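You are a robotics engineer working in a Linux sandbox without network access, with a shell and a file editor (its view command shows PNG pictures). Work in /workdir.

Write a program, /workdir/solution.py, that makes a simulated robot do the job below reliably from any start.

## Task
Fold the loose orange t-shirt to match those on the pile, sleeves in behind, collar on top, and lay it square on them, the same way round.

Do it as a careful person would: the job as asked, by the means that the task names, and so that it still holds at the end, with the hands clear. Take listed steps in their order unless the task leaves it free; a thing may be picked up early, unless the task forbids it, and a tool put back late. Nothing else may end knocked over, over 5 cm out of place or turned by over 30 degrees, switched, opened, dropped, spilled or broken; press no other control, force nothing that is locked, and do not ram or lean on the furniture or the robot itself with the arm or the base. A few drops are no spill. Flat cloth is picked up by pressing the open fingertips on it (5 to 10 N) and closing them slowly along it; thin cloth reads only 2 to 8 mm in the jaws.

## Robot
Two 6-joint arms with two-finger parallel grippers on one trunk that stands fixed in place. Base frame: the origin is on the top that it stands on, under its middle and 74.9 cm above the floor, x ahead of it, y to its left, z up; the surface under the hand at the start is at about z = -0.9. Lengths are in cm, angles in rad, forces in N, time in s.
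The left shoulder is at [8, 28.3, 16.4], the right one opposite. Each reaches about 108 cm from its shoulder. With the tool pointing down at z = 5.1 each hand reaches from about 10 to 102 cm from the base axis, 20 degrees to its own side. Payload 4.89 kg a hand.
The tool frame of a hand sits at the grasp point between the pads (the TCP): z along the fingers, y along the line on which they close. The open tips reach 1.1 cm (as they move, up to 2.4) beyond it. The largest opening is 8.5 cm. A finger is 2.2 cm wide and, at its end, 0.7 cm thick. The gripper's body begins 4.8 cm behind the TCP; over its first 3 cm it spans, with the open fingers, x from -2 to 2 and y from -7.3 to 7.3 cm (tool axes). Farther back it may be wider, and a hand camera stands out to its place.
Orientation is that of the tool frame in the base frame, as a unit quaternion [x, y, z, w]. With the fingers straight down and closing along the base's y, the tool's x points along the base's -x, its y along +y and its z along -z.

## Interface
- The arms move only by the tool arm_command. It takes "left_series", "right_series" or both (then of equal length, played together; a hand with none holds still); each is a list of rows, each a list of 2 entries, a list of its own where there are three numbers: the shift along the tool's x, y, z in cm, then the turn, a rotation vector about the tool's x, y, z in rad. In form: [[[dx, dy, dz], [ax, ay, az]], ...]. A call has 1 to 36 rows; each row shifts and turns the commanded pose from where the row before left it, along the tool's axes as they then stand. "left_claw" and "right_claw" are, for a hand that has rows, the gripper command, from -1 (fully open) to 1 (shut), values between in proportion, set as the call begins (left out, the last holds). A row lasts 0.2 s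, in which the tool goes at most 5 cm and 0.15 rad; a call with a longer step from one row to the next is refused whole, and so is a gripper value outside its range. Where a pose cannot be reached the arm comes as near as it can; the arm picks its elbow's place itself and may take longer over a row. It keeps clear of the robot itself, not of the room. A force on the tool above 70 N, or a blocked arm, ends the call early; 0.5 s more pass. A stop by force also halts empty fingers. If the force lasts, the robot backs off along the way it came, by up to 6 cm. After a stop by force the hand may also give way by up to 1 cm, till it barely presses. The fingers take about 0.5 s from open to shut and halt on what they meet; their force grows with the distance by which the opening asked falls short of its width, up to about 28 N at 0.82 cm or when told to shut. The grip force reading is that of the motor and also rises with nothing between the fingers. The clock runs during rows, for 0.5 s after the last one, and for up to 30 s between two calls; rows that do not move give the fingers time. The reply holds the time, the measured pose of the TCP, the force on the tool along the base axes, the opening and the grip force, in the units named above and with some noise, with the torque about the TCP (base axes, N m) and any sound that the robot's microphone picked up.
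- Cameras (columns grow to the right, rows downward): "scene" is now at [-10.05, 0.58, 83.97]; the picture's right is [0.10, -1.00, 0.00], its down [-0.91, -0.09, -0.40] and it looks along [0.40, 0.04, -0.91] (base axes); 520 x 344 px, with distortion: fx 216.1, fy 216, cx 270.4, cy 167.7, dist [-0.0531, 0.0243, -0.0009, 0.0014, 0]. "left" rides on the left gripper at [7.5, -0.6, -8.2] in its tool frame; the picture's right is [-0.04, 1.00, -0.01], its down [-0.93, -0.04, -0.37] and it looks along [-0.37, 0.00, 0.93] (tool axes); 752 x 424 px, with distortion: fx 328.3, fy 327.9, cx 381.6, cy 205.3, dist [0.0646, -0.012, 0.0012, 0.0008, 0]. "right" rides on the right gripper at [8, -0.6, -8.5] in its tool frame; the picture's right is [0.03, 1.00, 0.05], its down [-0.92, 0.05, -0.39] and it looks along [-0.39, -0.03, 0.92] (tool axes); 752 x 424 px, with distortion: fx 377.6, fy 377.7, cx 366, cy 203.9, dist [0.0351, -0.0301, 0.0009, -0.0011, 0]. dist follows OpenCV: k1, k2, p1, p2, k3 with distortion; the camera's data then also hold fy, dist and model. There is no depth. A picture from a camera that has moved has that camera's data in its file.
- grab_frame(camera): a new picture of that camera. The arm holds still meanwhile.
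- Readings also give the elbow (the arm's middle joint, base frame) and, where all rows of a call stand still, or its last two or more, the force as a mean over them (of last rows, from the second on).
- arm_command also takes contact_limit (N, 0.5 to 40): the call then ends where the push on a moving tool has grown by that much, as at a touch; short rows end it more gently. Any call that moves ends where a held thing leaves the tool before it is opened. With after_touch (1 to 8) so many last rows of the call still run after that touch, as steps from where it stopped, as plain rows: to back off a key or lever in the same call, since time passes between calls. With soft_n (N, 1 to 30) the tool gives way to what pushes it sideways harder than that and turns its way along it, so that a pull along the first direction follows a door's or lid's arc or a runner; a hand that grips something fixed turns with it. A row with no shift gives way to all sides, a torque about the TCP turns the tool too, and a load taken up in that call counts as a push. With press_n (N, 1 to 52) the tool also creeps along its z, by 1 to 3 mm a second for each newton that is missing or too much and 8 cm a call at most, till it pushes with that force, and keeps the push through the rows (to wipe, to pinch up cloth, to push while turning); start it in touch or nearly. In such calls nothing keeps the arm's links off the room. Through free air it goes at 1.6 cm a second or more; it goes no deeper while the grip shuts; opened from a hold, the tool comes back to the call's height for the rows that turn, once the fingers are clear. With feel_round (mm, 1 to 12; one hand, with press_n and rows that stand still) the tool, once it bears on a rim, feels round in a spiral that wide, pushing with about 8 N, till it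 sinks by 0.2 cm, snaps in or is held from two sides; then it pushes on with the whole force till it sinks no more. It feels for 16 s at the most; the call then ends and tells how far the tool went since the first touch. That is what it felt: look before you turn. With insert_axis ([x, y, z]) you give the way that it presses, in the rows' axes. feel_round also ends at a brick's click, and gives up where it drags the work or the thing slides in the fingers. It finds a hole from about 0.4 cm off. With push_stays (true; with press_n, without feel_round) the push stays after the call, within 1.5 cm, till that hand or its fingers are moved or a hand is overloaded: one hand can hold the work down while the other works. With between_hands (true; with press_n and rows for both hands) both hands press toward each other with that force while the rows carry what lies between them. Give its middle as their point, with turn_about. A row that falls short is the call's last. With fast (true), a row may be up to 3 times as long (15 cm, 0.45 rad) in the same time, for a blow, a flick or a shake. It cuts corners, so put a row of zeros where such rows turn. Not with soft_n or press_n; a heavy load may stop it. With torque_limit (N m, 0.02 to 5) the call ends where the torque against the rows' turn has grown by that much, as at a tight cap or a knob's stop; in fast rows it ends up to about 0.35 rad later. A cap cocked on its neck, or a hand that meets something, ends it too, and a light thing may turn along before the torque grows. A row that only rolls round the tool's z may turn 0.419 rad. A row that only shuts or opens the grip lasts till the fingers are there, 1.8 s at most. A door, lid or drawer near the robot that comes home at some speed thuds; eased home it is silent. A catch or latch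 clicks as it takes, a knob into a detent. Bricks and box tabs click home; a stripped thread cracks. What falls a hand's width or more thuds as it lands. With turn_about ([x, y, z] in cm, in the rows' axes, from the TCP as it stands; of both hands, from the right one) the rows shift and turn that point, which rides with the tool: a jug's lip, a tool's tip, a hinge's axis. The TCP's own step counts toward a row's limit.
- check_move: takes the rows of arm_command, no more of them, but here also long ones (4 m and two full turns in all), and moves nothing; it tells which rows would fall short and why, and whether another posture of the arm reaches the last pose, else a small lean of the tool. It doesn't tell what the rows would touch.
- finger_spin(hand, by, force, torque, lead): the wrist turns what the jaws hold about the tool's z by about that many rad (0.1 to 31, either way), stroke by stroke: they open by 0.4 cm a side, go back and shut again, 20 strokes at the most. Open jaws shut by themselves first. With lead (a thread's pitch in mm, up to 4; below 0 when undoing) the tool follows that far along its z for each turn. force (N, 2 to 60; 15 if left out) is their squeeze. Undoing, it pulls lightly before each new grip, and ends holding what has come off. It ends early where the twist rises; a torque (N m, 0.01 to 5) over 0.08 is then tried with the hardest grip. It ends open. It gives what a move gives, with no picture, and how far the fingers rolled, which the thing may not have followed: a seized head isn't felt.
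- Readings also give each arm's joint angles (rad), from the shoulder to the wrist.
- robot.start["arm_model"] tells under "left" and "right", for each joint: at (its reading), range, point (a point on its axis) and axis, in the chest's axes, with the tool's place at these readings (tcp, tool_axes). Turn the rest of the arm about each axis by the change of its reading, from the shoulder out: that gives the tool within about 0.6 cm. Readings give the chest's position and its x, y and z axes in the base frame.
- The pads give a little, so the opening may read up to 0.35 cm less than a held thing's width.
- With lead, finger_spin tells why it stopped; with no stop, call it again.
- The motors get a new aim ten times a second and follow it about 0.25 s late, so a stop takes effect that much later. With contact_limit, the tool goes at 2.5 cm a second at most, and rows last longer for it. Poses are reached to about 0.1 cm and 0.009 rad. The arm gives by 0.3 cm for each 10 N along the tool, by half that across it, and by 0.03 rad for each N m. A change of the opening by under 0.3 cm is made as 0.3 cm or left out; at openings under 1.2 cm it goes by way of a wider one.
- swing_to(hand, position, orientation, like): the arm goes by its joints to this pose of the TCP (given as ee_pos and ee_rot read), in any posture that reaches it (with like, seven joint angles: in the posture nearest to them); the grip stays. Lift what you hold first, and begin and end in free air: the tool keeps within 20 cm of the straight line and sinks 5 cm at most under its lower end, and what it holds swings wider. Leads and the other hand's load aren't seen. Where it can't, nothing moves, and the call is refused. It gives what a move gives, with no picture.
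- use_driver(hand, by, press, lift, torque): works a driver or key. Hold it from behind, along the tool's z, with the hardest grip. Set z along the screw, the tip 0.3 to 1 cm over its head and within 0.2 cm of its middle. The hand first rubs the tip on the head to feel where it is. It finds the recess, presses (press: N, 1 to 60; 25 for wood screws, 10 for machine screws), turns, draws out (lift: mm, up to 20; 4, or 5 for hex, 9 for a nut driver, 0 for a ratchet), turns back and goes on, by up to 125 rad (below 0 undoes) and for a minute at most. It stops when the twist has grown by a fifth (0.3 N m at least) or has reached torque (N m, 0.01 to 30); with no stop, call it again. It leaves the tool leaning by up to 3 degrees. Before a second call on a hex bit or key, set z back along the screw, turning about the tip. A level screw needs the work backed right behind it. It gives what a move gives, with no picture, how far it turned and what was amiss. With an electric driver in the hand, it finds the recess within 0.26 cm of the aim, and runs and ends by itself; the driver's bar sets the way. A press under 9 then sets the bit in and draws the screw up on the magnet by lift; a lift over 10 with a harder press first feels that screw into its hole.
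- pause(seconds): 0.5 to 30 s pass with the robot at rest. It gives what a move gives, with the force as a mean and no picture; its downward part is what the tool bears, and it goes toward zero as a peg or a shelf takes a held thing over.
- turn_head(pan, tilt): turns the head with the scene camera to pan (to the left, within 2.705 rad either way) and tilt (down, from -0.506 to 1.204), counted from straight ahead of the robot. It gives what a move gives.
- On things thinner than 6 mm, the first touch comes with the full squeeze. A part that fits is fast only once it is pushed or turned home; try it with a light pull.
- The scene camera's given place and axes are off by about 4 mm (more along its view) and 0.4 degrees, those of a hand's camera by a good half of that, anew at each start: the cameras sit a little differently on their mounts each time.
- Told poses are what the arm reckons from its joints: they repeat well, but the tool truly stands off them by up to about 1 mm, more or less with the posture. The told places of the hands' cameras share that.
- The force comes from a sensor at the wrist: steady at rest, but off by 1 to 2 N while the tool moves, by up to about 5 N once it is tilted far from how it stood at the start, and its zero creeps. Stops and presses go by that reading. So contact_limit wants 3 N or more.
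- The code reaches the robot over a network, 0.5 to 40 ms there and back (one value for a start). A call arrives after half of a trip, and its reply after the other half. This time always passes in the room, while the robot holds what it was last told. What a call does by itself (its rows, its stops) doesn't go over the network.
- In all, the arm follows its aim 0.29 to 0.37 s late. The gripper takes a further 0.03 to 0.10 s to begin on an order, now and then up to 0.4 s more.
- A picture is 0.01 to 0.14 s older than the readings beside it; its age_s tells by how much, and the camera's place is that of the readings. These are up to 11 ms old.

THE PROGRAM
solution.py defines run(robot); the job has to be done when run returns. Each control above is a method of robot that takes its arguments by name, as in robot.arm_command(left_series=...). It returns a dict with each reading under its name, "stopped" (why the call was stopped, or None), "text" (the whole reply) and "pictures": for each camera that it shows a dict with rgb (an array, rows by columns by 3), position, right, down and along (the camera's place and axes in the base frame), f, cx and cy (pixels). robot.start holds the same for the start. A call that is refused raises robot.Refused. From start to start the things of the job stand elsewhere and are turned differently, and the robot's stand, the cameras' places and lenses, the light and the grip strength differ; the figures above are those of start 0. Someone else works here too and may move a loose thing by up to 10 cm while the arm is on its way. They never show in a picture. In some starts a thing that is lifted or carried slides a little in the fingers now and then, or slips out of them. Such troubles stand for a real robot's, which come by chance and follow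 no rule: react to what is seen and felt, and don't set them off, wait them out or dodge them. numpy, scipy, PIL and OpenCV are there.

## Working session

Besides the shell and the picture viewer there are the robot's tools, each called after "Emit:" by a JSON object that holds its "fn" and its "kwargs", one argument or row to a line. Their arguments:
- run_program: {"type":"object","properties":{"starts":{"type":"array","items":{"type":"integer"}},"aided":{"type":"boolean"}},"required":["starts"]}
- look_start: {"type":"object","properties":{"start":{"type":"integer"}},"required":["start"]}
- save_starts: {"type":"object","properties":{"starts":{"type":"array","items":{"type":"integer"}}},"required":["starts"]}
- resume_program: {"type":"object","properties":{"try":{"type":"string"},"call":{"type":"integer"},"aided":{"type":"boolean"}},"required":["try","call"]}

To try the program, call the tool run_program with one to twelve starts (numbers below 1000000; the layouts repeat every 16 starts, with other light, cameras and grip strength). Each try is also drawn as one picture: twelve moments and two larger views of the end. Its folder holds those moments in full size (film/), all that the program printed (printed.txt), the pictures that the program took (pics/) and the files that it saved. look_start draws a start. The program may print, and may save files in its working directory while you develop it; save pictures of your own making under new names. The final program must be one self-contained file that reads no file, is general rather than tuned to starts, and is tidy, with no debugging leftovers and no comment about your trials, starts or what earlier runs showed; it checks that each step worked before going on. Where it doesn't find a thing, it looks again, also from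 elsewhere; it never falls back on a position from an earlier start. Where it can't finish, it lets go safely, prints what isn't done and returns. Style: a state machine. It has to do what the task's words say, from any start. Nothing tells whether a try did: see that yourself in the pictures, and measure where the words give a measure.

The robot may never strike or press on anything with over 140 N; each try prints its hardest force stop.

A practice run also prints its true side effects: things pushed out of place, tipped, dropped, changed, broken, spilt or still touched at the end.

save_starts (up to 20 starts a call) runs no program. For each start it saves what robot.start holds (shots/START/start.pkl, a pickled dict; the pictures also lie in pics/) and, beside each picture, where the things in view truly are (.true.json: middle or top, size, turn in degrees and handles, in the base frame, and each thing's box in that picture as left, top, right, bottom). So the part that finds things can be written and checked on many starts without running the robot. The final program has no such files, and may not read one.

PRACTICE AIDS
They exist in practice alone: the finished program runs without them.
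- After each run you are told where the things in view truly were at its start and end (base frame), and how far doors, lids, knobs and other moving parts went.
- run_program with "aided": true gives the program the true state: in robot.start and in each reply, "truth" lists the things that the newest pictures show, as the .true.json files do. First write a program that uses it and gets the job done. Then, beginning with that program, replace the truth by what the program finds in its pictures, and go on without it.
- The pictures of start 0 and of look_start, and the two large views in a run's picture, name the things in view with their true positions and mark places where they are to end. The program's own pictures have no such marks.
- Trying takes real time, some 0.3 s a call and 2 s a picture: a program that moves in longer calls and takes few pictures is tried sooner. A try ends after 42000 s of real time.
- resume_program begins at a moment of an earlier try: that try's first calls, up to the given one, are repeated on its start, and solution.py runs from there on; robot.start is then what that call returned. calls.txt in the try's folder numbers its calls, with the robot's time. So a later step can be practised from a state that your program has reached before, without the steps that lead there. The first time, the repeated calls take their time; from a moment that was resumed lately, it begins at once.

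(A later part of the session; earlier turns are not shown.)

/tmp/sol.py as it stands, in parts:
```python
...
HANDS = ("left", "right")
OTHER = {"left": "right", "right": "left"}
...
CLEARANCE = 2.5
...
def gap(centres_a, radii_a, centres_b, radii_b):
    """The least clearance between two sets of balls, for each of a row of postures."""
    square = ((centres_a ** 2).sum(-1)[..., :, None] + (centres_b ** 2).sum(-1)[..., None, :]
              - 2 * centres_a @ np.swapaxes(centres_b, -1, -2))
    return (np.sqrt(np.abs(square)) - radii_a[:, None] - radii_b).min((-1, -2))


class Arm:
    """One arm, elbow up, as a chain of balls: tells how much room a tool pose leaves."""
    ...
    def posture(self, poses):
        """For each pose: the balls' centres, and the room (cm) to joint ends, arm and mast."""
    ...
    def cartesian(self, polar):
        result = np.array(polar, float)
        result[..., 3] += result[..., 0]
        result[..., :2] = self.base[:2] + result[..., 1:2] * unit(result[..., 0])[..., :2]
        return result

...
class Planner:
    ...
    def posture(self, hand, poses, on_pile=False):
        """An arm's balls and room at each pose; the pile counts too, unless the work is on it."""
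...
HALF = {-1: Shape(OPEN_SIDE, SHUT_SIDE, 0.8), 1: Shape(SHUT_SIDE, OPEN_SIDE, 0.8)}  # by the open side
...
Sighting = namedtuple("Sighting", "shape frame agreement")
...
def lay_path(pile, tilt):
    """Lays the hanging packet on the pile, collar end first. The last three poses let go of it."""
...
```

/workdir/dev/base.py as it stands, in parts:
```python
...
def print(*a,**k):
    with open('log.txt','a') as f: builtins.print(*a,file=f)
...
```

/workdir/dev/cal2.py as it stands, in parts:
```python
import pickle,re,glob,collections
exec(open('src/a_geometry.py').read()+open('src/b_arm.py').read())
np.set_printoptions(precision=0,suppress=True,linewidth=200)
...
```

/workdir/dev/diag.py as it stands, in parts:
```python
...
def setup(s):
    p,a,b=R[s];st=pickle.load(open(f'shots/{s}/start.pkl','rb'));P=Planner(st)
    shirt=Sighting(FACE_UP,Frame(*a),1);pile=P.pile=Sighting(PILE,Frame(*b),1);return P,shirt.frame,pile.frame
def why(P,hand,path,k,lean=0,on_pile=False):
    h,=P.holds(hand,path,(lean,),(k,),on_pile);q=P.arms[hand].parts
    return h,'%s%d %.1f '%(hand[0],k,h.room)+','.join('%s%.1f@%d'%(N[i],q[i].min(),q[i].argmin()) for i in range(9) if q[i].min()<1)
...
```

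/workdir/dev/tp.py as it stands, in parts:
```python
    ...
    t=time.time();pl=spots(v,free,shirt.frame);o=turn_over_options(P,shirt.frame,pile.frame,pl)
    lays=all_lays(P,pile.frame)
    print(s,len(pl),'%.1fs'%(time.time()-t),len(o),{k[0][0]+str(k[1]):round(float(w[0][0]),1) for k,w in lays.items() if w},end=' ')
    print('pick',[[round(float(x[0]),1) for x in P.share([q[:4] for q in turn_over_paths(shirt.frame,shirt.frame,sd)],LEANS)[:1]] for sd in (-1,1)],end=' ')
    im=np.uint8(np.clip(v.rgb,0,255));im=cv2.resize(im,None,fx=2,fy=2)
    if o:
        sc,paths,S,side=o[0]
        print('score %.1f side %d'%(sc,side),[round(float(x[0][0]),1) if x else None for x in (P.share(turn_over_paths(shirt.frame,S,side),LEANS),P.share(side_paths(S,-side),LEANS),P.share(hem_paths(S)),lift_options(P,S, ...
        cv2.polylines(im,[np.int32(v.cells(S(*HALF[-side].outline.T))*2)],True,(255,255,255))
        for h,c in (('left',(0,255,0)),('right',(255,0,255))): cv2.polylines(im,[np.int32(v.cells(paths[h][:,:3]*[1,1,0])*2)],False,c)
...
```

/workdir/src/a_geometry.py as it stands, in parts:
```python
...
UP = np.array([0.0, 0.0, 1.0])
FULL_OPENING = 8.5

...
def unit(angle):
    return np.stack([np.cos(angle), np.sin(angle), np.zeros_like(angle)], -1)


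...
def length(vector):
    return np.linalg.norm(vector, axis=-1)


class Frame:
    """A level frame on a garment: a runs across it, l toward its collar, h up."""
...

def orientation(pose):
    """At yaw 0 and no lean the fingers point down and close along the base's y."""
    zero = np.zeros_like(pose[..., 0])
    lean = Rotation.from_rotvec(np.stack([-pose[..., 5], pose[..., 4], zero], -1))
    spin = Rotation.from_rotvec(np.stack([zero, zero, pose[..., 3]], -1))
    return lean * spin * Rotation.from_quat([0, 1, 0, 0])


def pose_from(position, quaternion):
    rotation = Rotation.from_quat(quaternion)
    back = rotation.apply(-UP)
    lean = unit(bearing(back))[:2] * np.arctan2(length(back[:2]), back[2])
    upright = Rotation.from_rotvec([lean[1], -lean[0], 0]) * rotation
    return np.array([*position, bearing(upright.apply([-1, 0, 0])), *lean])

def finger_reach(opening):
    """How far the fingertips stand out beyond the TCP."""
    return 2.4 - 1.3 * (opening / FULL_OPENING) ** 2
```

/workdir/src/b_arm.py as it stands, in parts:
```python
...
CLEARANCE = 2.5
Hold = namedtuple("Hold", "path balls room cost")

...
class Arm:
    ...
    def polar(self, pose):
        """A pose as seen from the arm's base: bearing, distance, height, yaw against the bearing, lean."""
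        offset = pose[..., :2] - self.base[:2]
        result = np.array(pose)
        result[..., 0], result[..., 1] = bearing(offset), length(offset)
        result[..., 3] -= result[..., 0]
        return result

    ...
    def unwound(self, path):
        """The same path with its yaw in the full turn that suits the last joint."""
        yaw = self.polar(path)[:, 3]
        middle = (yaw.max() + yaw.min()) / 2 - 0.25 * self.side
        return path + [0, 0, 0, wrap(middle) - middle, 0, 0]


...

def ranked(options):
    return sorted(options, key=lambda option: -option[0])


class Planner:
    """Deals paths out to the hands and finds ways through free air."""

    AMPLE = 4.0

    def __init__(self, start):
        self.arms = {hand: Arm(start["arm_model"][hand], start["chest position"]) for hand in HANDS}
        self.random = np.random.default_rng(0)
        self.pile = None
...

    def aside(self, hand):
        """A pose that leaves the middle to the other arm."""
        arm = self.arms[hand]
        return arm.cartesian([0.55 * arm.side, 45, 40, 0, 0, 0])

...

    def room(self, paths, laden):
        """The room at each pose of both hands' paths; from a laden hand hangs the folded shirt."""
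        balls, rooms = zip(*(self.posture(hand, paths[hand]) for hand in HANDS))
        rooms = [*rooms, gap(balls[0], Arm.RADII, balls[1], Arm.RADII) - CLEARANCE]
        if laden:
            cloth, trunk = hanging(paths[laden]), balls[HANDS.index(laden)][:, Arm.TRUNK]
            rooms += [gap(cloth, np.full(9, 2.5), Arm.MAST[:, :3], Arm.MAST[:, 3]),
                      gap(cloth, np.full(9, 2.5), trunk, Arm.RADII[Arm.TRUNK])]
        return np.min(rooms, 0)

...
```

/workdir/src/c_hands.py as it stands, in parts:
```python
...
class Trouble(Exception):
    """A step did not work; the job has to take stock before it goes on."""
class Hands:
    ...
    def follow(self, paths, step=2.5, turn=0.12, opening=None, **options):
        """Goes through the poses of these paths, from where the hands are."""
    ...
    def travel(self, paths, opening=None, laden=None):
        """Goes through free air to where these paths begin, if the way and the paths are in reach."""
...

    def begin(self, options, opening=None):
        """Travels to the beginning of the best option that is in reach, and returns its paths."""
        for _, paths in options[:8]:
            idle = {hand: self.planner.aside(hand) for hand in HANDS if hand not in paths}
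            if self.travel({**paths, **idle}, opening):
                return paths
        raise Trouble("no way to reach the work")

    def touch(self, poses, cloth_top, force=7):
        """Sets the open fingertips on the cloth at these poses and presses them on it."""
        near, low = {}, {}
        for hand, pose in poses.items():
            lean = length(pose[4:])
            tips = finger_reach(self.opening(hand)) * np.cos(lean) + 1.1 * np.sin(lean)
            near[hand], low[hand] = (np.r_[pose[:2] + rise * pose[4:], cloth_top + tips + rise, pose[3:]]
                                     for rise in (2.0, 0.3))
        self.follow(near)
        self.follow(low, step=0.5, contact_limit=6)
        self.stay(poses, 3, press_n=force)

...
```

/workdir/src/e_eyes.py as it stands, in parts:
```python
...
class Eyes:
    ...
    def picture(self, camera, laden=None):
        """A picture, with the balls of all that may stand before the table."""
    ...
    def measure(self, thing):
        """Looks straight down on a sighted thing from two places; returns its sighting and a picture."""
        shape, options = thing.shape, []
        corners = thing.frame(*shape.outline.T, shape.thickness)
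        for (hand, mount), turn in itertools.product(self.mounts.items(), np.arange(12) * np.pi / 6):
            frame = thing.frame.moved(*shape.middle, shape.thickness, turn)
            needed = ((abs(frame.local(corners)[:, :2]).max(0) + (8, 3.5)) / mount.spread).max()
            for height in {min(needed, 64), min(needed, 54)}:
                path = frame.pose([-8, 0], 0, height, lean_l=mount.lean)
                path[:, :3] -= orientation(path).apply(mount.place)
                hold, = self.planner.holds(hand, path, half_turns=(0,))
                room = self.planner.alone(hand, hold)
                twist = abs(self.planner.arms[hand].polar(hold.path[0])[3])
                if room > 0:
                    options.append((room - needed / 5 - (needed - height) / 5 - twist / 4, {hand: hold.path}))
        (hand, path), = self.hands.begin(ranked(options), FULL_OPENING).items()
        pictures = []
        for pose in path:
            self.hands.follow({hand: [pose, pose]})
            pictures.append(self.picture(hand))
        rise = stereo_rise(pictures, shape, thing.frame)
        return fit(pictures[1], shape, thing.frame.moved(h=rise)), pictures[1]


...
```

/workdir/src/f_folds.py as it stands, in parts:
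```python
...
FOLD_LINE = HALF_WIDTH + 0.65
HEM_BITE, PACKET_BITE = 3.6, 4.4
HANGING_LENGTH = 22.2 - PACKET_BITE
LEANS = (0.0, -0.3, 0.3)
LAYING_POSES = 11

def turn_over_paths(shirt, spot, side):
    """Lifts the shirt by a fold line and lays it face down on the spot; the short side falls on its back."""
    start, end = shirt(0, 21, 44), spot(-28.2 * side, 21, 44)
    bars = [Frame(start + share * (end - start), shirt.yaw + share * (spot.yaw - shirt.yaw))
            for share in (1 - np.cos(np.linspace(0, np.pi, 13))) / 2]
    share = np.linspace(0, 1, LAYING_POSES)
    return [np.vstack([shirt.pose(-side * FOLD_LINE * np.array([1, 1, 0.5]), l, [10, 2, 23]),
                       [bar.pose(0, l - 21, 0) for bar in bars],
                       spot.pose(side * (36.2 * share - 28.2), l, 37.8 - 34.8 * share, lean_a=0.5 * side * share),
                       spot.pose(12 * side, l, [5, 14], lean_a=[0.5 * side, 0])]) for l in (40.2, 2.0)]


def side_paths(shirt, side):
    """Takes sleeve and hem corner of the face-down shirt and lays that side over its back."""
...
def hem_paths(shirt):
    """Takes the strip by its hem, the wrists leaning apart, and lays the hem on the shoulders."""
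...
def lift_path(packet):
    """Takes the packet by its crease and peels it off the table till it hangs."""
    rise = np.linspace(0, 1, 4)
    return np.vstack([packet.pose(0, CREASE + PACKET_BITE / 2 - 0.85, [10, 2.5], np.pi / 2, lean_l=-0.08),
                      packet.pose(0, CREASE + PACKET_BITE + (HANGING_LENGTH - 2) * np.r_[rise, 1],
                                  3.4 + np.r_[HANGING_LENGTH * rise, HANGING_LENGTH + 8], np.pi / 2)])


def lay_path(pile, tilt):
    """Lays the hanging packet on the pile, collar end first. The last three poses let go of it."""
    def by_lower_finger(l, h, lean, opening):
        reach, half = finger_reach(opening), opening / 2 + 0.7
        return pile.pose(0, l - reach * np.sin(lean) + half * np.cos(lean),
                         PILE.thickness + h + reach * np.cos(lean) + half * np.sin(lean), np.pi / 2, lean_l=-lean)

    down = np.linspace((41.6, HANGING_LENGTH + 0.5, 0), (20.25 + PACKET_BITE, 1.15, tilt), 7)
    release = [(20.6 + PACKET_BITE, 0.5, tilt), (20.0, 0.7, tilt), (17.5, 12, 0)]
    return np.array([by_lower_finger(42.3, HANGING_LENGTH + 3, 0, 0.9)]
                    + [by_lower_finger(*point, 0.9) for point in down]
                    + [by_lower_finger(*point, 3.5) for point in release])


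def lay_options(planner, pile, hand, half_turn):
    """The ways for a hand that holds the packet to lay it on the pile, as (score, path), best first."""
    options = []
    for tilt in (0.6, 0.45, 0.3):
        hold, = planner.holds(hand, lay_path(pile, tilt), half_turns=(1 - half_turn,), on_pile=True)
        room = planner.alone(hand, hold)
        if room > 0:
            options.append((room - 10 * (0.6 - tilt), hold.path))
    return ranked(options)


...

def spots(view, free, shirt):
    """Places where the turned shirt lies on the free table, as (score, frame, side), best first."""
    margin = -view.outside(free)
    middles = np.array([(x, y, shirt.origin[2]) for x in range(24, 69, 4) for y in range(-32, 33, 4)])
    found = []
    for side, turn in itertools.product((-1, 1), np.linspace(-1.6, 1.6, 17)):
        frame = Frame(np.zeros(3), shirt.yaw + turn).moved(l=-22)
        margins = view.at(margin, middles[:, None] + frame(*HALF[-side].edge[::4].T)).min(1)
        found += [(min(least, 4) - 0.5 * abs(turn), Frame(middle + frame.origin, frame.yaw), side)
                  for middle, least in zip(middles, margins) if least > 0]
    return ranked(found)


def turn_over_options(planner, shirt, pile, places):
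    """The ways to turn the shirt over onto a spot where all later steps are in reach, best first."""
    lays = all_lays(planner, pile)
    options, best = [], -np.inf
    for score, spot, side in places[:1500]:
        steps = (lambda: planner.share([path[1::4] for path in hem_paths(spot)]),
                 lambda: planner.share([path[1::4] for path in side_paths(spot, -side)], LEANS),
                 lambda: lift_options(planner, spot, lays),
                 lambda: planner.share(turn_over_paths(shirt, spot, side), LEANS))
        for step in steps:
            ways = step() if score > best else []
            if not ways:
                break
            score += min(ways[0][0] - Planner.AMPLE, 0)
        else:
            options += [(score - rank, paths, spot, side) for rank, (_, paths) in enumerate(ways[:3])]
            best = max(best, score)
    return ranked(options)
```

```bash
cd /workdir && cat > /tmp/d2.py <<'E'
import sys;sys.path.insert(0,'dev')
from diag import *
np.set_printoptions(precision=1,suppress=True,linewidth=200)
for s in (11,1,3,6,13):
    P,F,Q=setup(s);print(s,Q(0,33.7),np.degrees(Q.yaw), P.arms['right'].offsets,P.arms['right'].tool,P.arms['right'].link,P.arms['right'].upper,P.arms['right'].fore)
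    if s==11:
      for hand in HANDS:
        h,_=why(P,hand,lay_path(Q,.6),0,0,True)
        for i in (0,4,7,9):
            d=np.linalg.norm(h.balls[i][:,None]-Arm.MAST[None,:,:3],axis=-1)-Arm.RADII[:,None]-Arm.MAST[:,3];a,b=np.unravel_index(d.argmin(),d.shape)
            print(hand,i,a,h.balls[i][a],Arm.MAST[b],round(d.min(),1))
    for hand in HANDS:
        M=[]
        for tilt in (.6,.45,.3,.1):
            row=[]
            for lean in (-.55,-.3,0,.3,.55):
                best=-99
                for k in (0,1):
                    h,_=why(P,hand,lay_path(Q,tilt),k,lean,True)
                    o=P.arms[OTHER[hand]]
                    g=max(gap(h.balls,Arm.RADII,o.posture(o.cartesian([b*o.side,45,40,0,0,0])[None])[0],Arm.RADII).min()-CLEARANCE for b in (-.3,0,.55,1.2))
                    best=max(best,min(h.room,g))
                row.append(best)
            M.append(row)
        print(hand,*np.array(M))
E
python /tmp/d2.py
```

```text
11 [ -8. -17.   0.] 304.4644333894691 [13.8  0.7 13.4] 24.213489000000003 9.999296999999999 42.50337837287032 39.19945917994278
left 0 23 [ -3.2 -15.1  52.8] [-12.7   0.   52.    2.6] 9.5
left 4 23 [-11.3  -1.3  38.5] [-9.5  0.  40.   2.6] -5.6
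left 7 21 [-6.2  6.9 25.3] [-5.1  0.  24.   2.6] -0.5
left 9 21 [-7.8  8.9 25.7] [-6.2  0.  28.   2.6] 1.8
right 0 30 [ -4.9 -21.6  34.1] [-7.3  0.  32.   2.6] 16.5
right 4 25 [-12.2 -10.9  40.9] [-9.5  0.  40.   2.6] 3.0
right 7 21 [-6.5 -2.3 34.6] [-8.4  0.  36.   2.6] -4.3
right 9 21 [-8.4  0.8 34.7] [-8.4  0.  36.   2.6] -6.1
left [-6.5 -7.6 -7.1 -7.6 -6.8] [-6.8 -6.3 -6.9 -7.6 -7.7] [-7.7 -7.  -6.5 -7.6 -8.2] [-6.5 -6.  -7.4 -7.6 -7.8]
right [ 1.  -3.3 -7.6 -7.6 -7.3] [ 1.4 -2.7 -5.2 -7.6 -7.7] [ 2.9  0.3 -2.1 -7.6 -8.2] [ 3.7  3.3 -2.1 -7.6 -7.8]
1 [ 26.1 -13.9   0. ] 64.8919899013934 [13.8  0.7 13.4] 24.210320999999997 9.996623000000003 42.49987858798527 39.20012372429455
left [ 0.7 -0.8 -4.6 -2.5 -1.5] [ 1.5 -0.1 -3.2 -1.2  0.2] [ 1.5  0.8 -1.7 -0.1  0.8] [ 1.5  2.1 -0.1  0.3  1.3]
right [ -9.   -9.3 -11.   -9.1 -12.9] [ -6.7  -7.5 -10.4  -8.3 -10.7] [-2.3 -3.4 -4.7 -4.8 -8.8] [ 0.5  1.6  1.2 -2.1 -3.9]
3 [ 34.2 -13.6   0. ] 14.581438152880475 [13.8  0.7 13.4] 24.202983999999997 10.001097999999997 42.50451546207975 39.19077697622235
left [-3.9  0.4  6.4  1.  -1.7] [-4.   0.4  6.7  3.5  1.1] [-3.3  0.4  6.7  6.4  4.1] [ 0.3  0.7  6.7 10.4  7.8]
right [-10.1  -9.7  -4.1   2.1   4.6] [-6.9 -6.3 -1.2  4.6  6.9] [-4.2 -2.8  1.9  7.3  8.1] [-0.4  1.9  6.2  9.8  8.1]
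6 [ 24.1 -14.1   0. ] 313.9096393155191 [13.8  0.7 13.4] 24.207383000000004 9.999546 42.50377449040837 39.20636427928507
left [-5.9 -2.6  0.7  1.5  2.2] [-4.2 -0.1  1.6  2.4  3. ] [-3.3  0.5  2.5  3.3  3.9] [-1.3  3.1  3.8  4.6  5.2]
right [-4.9 -2.6  0.7  1.5  2.2] [-1.1  0.2  1.6  2.4  3. ] [1.1 1.7 2.5 3.3 3.9] [-0.5  3.1  3.8  4.6  5.2]
13 [ -7.5 -22.4   0. ] 14.839964091437484 [13.8  0.7 13.4] 24.205098000000003 9.998780000000004 42.505089382685604 39.20604162625959
left [-8.5 -6.4 -6.8 -7.3 -7.3] [-6.3 -4.6 -6.5 -7.5 -7.2] [-4.5 -2.9 -4.1 -6.2 -8.1] [-4.5 -2.9 -2.  -4.9 -8.9]
right [-5.1  0.4  6.8  5.7  0. ] [-5.1  0.4  6.1  5.7  0.1] [-5.1  0.4  5.4  5.6  0.2] [-6.9 -0.6  3.8  5.5 -0.2]
```

```bash
cd /workdir && cat > dev/ed.py <<'E'
def sub(p,a,b,cnt=1):
    s=open(p).read();assert a in s,(p,a);open(p,'w').write(s.replace(a,b) if cnt==0 else s.replace(a,b,cnt))
def between(p,a,z,b):
    s=open(p).read();i=s.index(a);j=s.index(z,i+1) if z else len(s);open(p,'w').write(s[:i]+b+s[j:])
E
python - <<'E'
import sys;sys.path.insert(0,'dev')
from ed import *
between('src/a_geometry.py','def orientation','def finger_reach','''def orientation(pose):
    """At yaw 0 and no lean the fingers point down and close along the base's y."""
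    yaw = pose[..., 3]
    sideways, tilt = ((pose[..., 4:] * unit(yaw + turn)[..., :2]).sum(-1) for turn in (0, np.pi / 2))
    return Rotation.from_euler("ZXY", np.stack([yaw, -tilt, sideways], -1)) * FINGERS_DOWN


def pose_from(position, quaternion):
    yaw, tilt, sideways = (Rotation.from_quat(quaternion) * FINGERS_DOWN.inv()).as_euler("ZXY")
    return np.r_[position, yaw, (sideways * unit(yaw) - tilt * unit(yaw + np.pi / 2))[:2]]


''')
sub('src/a_geometry.py','FULL_OPENING = 8.5','FINGERS_DOWN = Rotation.from_quat([0, 1, 0, 0])\nFULL_OPENING = 8.5')
sub('src/b_arm.py','Hold = namedtuple("Hold", "path balls room cost")','''# A grip: the jaws either way round, the lean across them, and a tilt along them when high up.
Grip = namedtuple("Grip", "half_turn lean tilt", defaults=(0, 0.0, 0.0))
Hold = namedtuple("Hold", "path balls room cost")
Option = namedtuple("Option", "score paths detail", defaults=(None,))''')
between('src/b_arm.py','def ranked','class Planner','''def ranked(options):
    return sorted(options, key=lambda option: -option[0])


def grips(leans=(0.0,), tilts=(0.0,)):
    return [Grip(*values) for values in itertools.product((0, 1), leans, tilts)]


''')
between('src/b_arm.py','    def aside','    def room','''    def aside(self, hand, swing=0.55):
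        """A pose that leaves the middle to the other arm."""
        arm = self.arms[hand]
        return arm.cartesian([swing * arm.side, 45, 40, 0, 0, 0])

    def holds(self, hand, path, choices, on_pile=False):
        """The ways in which one hand has room to do a path with one of these grips."""
        aloft = np.clip((path[:, 2:3] - path[:, 2].min() - 3) / 25, 0, 1)
        paths = []
        for grip in choices:
            yaw = path[:, 3] + np.pi * grip.half_turn
            lean = grip.lean * unit(yaw) + grip.tilt * aloft * unit(yaw + np.pi / 2)
            paths.append(self.arms[hand].unwound(np.c_[path[:, :3], yaw, path[:, 4:] + lean[:, :2]]))
        balls, room = (np.split(values, len(paths)) for values in self.posture(hand, np.vstack(paths), on_pile))
        return [Hold(paths[k], balls[k], min(room[k].min(), self.AMPLE), 13 * grip.lean ** 2 + abs(grip.tilt))
                for k, grip in enumerate(choices) if room[k].min() > 0]

    def share(self, paths, choices):
        """The best few ways to give two paths to the two hands."""
        pairs, options = [], []
        for left_path, right_path in (paths, paths[::-1]):
            lefts = self.holds("left", left_path, choices)
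            rights = lefts and self.holds("right", right_path, choices)
            pairs += [(min(left.room, right.room) - left.cost - right.cost, left, right)
                      for left, right in itertools.product(lefts, rights)]
        for score, left, right in ranked(pairs)[:80]:
            between = gap(left.balls, Arm.RADII, right.balls, Arm.RADII).min() - CLEARANCE
            if between > 0:
                options.append(Option(min(score, between - left.cost - right.cost),
                                      {"left": left.path, "right": right.path}))
            if sum(option.score >= score for option in options) >= 4:
                break
        return ranked(options)

    def alone(self, hand, path, choices, on_pile=False):
        """The ways for one hand to do a path while the other arm stands aside."""
        idle = np.array([self.aside(OTHER[hand], swing) for swing in (-0.2, 0.15, 0.55, 1.0)])
        others, _ = self.posture(OTHER[hand], idle)
        options = []
        for hold in self.holds(hand, path, choices, on_pile):
            rooms = [min(hold.room, gap(hold.balls, Arm.RADII, balls, Arm.RADII).min() - CLEARANCE)
                     for balls in others]
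            if max(rooms) > 0:
                options.append(Option(max(rooms) - hold.cost, {hand: hold.path, OTHER[hand]: idle[np.argmax(rooms)]},
                                      hand))
        return ranked(options)

''')
between('src/c_hands.py','    def begin','    def touch','''    def begin(self, options, opening=None, laden=None):
        """Travels to the beginning of the best option that is in reach, and returns that option."""
        for option in ranked(options)[:10]:
            if self.travel(option.paths, opening, laden):
                return option
        raise Trouble("no way to reach the work")

''')
between('src/e_eyes.py','                hold, = self','        rise = stereo','''                for option in self.planner.alone(hand, path, [Grip()]):
                    twist = abs(self.planner.arms[hand].polar(option.paths[hand][0])[3])
                    options.append(option._replace(score=option.score - (2 * needed - height) / 5 - twist / 4))
        _, paths, hand = self.hands.begin(options, FULL_OPENING)
        pictures = []
        for pose in paths[hand]:
            self.hands.follow({hand: [pose, pose]})
            pictures.append(self.picture(hand))
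''')
f='src/f_folds.py'
sub(f,'LEANS = (0.0, -0.3, 0.3)\n','''LEANING_GRIPS = grips(leans=(0.0, -0.3, 0.3, -0.5, 0.5))
HEM_GRIPS = grips(leans=(0.0, -0.15, 0.15))
TURN_OVER_GRIPS = grips(leans=(0.0, -0.3, 0.3), tilts=(0.0, -0.45, 0.45))
''')
between(f,'    start, end = shirt(0, 21, 44)','    share = np.linspace(0, 1, LAYING','''    start, end = shirt(-side * FOLD_LINE / 2, 21), spot(-28.2 * side, 21)
    phase = np.linspace(0, np.pi, 13)
    bars = [Frame(start + share * (end - start) + height * UP, shirt.yaw + share * (spot.yaw - shirt.yaw))
            for share, height in zip((1 - np.cos(phase)) / 2, 23 + 21 * np.sin(np.minimum(phase, np.pi / 2)))]
''')
sub(f,'shirt.pose(-side * FOLD_LINE * np.array([1, 1, 0.5]), l, [10, 2, 23])','shirt.pose(-side * FOLD_LINE, l, [10, 2])')
between(f,'    down = np.linspace((41.6','    return np.array([by_lower','''    clear = 2.9 - 4.2 * np.sin(tilt)
    down = np.linspace((41.6, HANGING_LENGTH + 0.5, 0), (20.25 + PACKET_BITE, max(clear, 1.15), tilt), 7)
    release = [(19.2 + PACKET_BITE + 2.4 * tilt, clear, tilt), (20.0, clear + 0.2, tilt), (19.0, 10, 0)]
''')
between(f,'def lay_options','def spots','''def lay_options(planner, pile, hand, grip):
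    """The ways to lay the packet on the pile for a hand that took it up with this grip."""
    turned = [Grip(1 - grip.half_turn, grip.lean, tilt) for tilt in (0.0, -0.35, 0.35)]
    return ranked(option._replace(score=option.score - 5 * (0.6 - tilt)) for tilt in (0.6, 0.45, 0.3, 0.1)
                  for option in planner.alone(hand, lay_path(pile, tilt), turned, on_pile=True))


def lay_scores(planner, pile):
    """How well each hand and grip can lay the packet on the pile."""
    ways = {choice: lay_options(planner, pile, *choice) for choice in itertools.product(HANDS, LEANING_GRIPS)}
    return {choice: options[0].score for choice, options in ways.items() if options}


def lift_options(planner, packet, scores):
    """The ways to take up the packet from which it can be laid on the pile."""
    return ranked(Option(min(option.score, score), option.paths, (hand, grip))
                  for (hand, grip), score in scores.items()
                  for option in planner.alone(hand, lift_path(packet), [grip]))


''')
between(f,'def turn_over_options',None,'''def turn_over_options(planner, shirt, pile, places):
    """The ways to turn the shirt over onto a spot where all later steps are in reach."""
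    scores = lay_scores(planner, pile)
    scores = {choice: score + Planner.AMPLE - max(scores.values()) for choice, score in scores.items()}
    scores = {choice: score for choice, score in scores.items() if score > 2}
    sides = [side for side in (-1, 1)
             if planner.share([path[:3] for path in turn_over_paths(shirt, shirt, side)], TURN_OVER_GRIPS)]
    options, best = [], -np.inf
    for score, spot, side in [place for place in places if place[2] in sides][:1200]:
        steps = (lambda: planner.share([path[1::6] for path in hem_paths(spot)], HEM_GRIPS),
                 lambda: planner.share([path[1::6] for path in side_paths(spot, -side)], LEANING_GRIPS),
                 lambda: planner.share(hem_paths(spot), HEM_GRIPS),
                 lambda: lift_options(planner, spot, scores),
                 lambda: planner.share(turn_over_paths(shirt, spot, side), TURN_OVER_GRIPS))
        for step in steps:
            ways = step() if score > best else []
            if not ways:
                break
            score += ways[0].score - Planner.AMPLE
        else:
            options += [Option(score - rank, way.paths, Sighting(HALF[-side], spot, 0))
                        for rank, way in enumerate(ways[:3])]
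            best = max(best, score)
    return ranked(options)
''')
sub(f,'''(lambda: planner.share([path[1::6] for path in hem_paths(spot)], HEM_GRIPS),
                 lambda: planner.share([path[1::6] for path in side_paths(spot, -side)], LEANING_GRIPS),
                 lambda: planner.share(hem_paths(spot), HEM_GRIPS),''','''(lambda: planner.share([path[::4] for path in hem_paths(spot)], HEM_GRIPS),
                 lambda: planner.share([path[::3] for path in side_paths(spot, -side)], LEANING_GRIPS),''')
t='dev/tp.py'
between(t,"    lays=all_lays","    im=np.uint8","""    lays=lay_scores(P,pile.frame);k=max(lays,key=lays.get)
    print(s,len(pl),'%.1fs'%(time.time()-t),k[0],tuple(k[1]),round(lays[k],1),'tilt',length(lay_options(P,pile.frame,*k)[0].paths[k[0]][7,4:]).round(2),end=' ')
""")
between(t,"        sc,paths,S,side","        cv2.polylines","""        sc,paths,d=o[0];S=d.frame;side=-d.shape.open_sides[0]
        print('score %.1f side %d'%(sc,side),[round(float(x[0][0]),1) if x else None for x in (P.share(turn_over_paths(shirt.frame,S,side),TURN_OVER_GRIPS),P.share(side_paths(S,-side),LEANING_GRIPS),P.share(hem_paths(S),HEM_GRIPS),lift_options(P,S,lays))],end='')
""")
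E
python dev/tp.py
```

```text
0 380 5.4s right (0, 0.0, 0.0) 4.0 tilt 0.6 score -3.5 side -1 [2.4, 1.6, 2.0, 4.0]
1 802 5.6s right (1, 0.0, 0.0) -0.4 tilt 0.1 score -0.7 side -1 [3.1, 4.0, 1.0, -0.4]
3 383 1.2s left (0, 0.0, 0.0) 4.0 tilt 0.6 score -4.0 side -1 [2.6, 3.7, 0.6, 4.0]
4 85 1.4s left (0, 0.0, 0.0) 3.5 tilt 0.6 score -4.0 side 1 [1.2, 1.7, None, 3.2]
6 838 6.2s left (0, 0.0, 0.0) 1.5 tilt 0.3 score -0.2 side -1 [2.4, 4.0, 2.1, 1.5]
7 1544 4.3s left (0, 0.0, 0.0) 4.0 tilt 0.6 score -0.3 side -1 [2.3, 4.0, 1.8, 4.0]
10 1528 6.6s left (0, 0.0, 0.0) 4.0 tilt 0.6 score 1.3 side 1 [2.1, 4.0, 3.7, 4.0]
11 1284 7.1s right (1, -0.3, 0.0) 0.2 tilt 0.32 score 1.1 side -1 [3.4, 4.0, 3.7, 0.2]
12 826 6.0s right (1, 0.0, 0.0) 3.2 tilt 0.45 score -1.1 side -1 [2.3, 4.0, 1.5, 3.2]
13 1465 12.6s right (1, 0.0, 0.0) 4.0 tilt 0.6 score -0.8 side -1 [1.8, 4.0, 2.1, 4.0]
14 1433 8.6s left (0, 0.0, 0.0) 3.6 tilt 0.6 score 0.1 side -1 [2.4, 4.0, 3.7, 3.6]
15 1364 0.4s left (0, 0.0, 0.0) 4.0 tilt 0.6 
```

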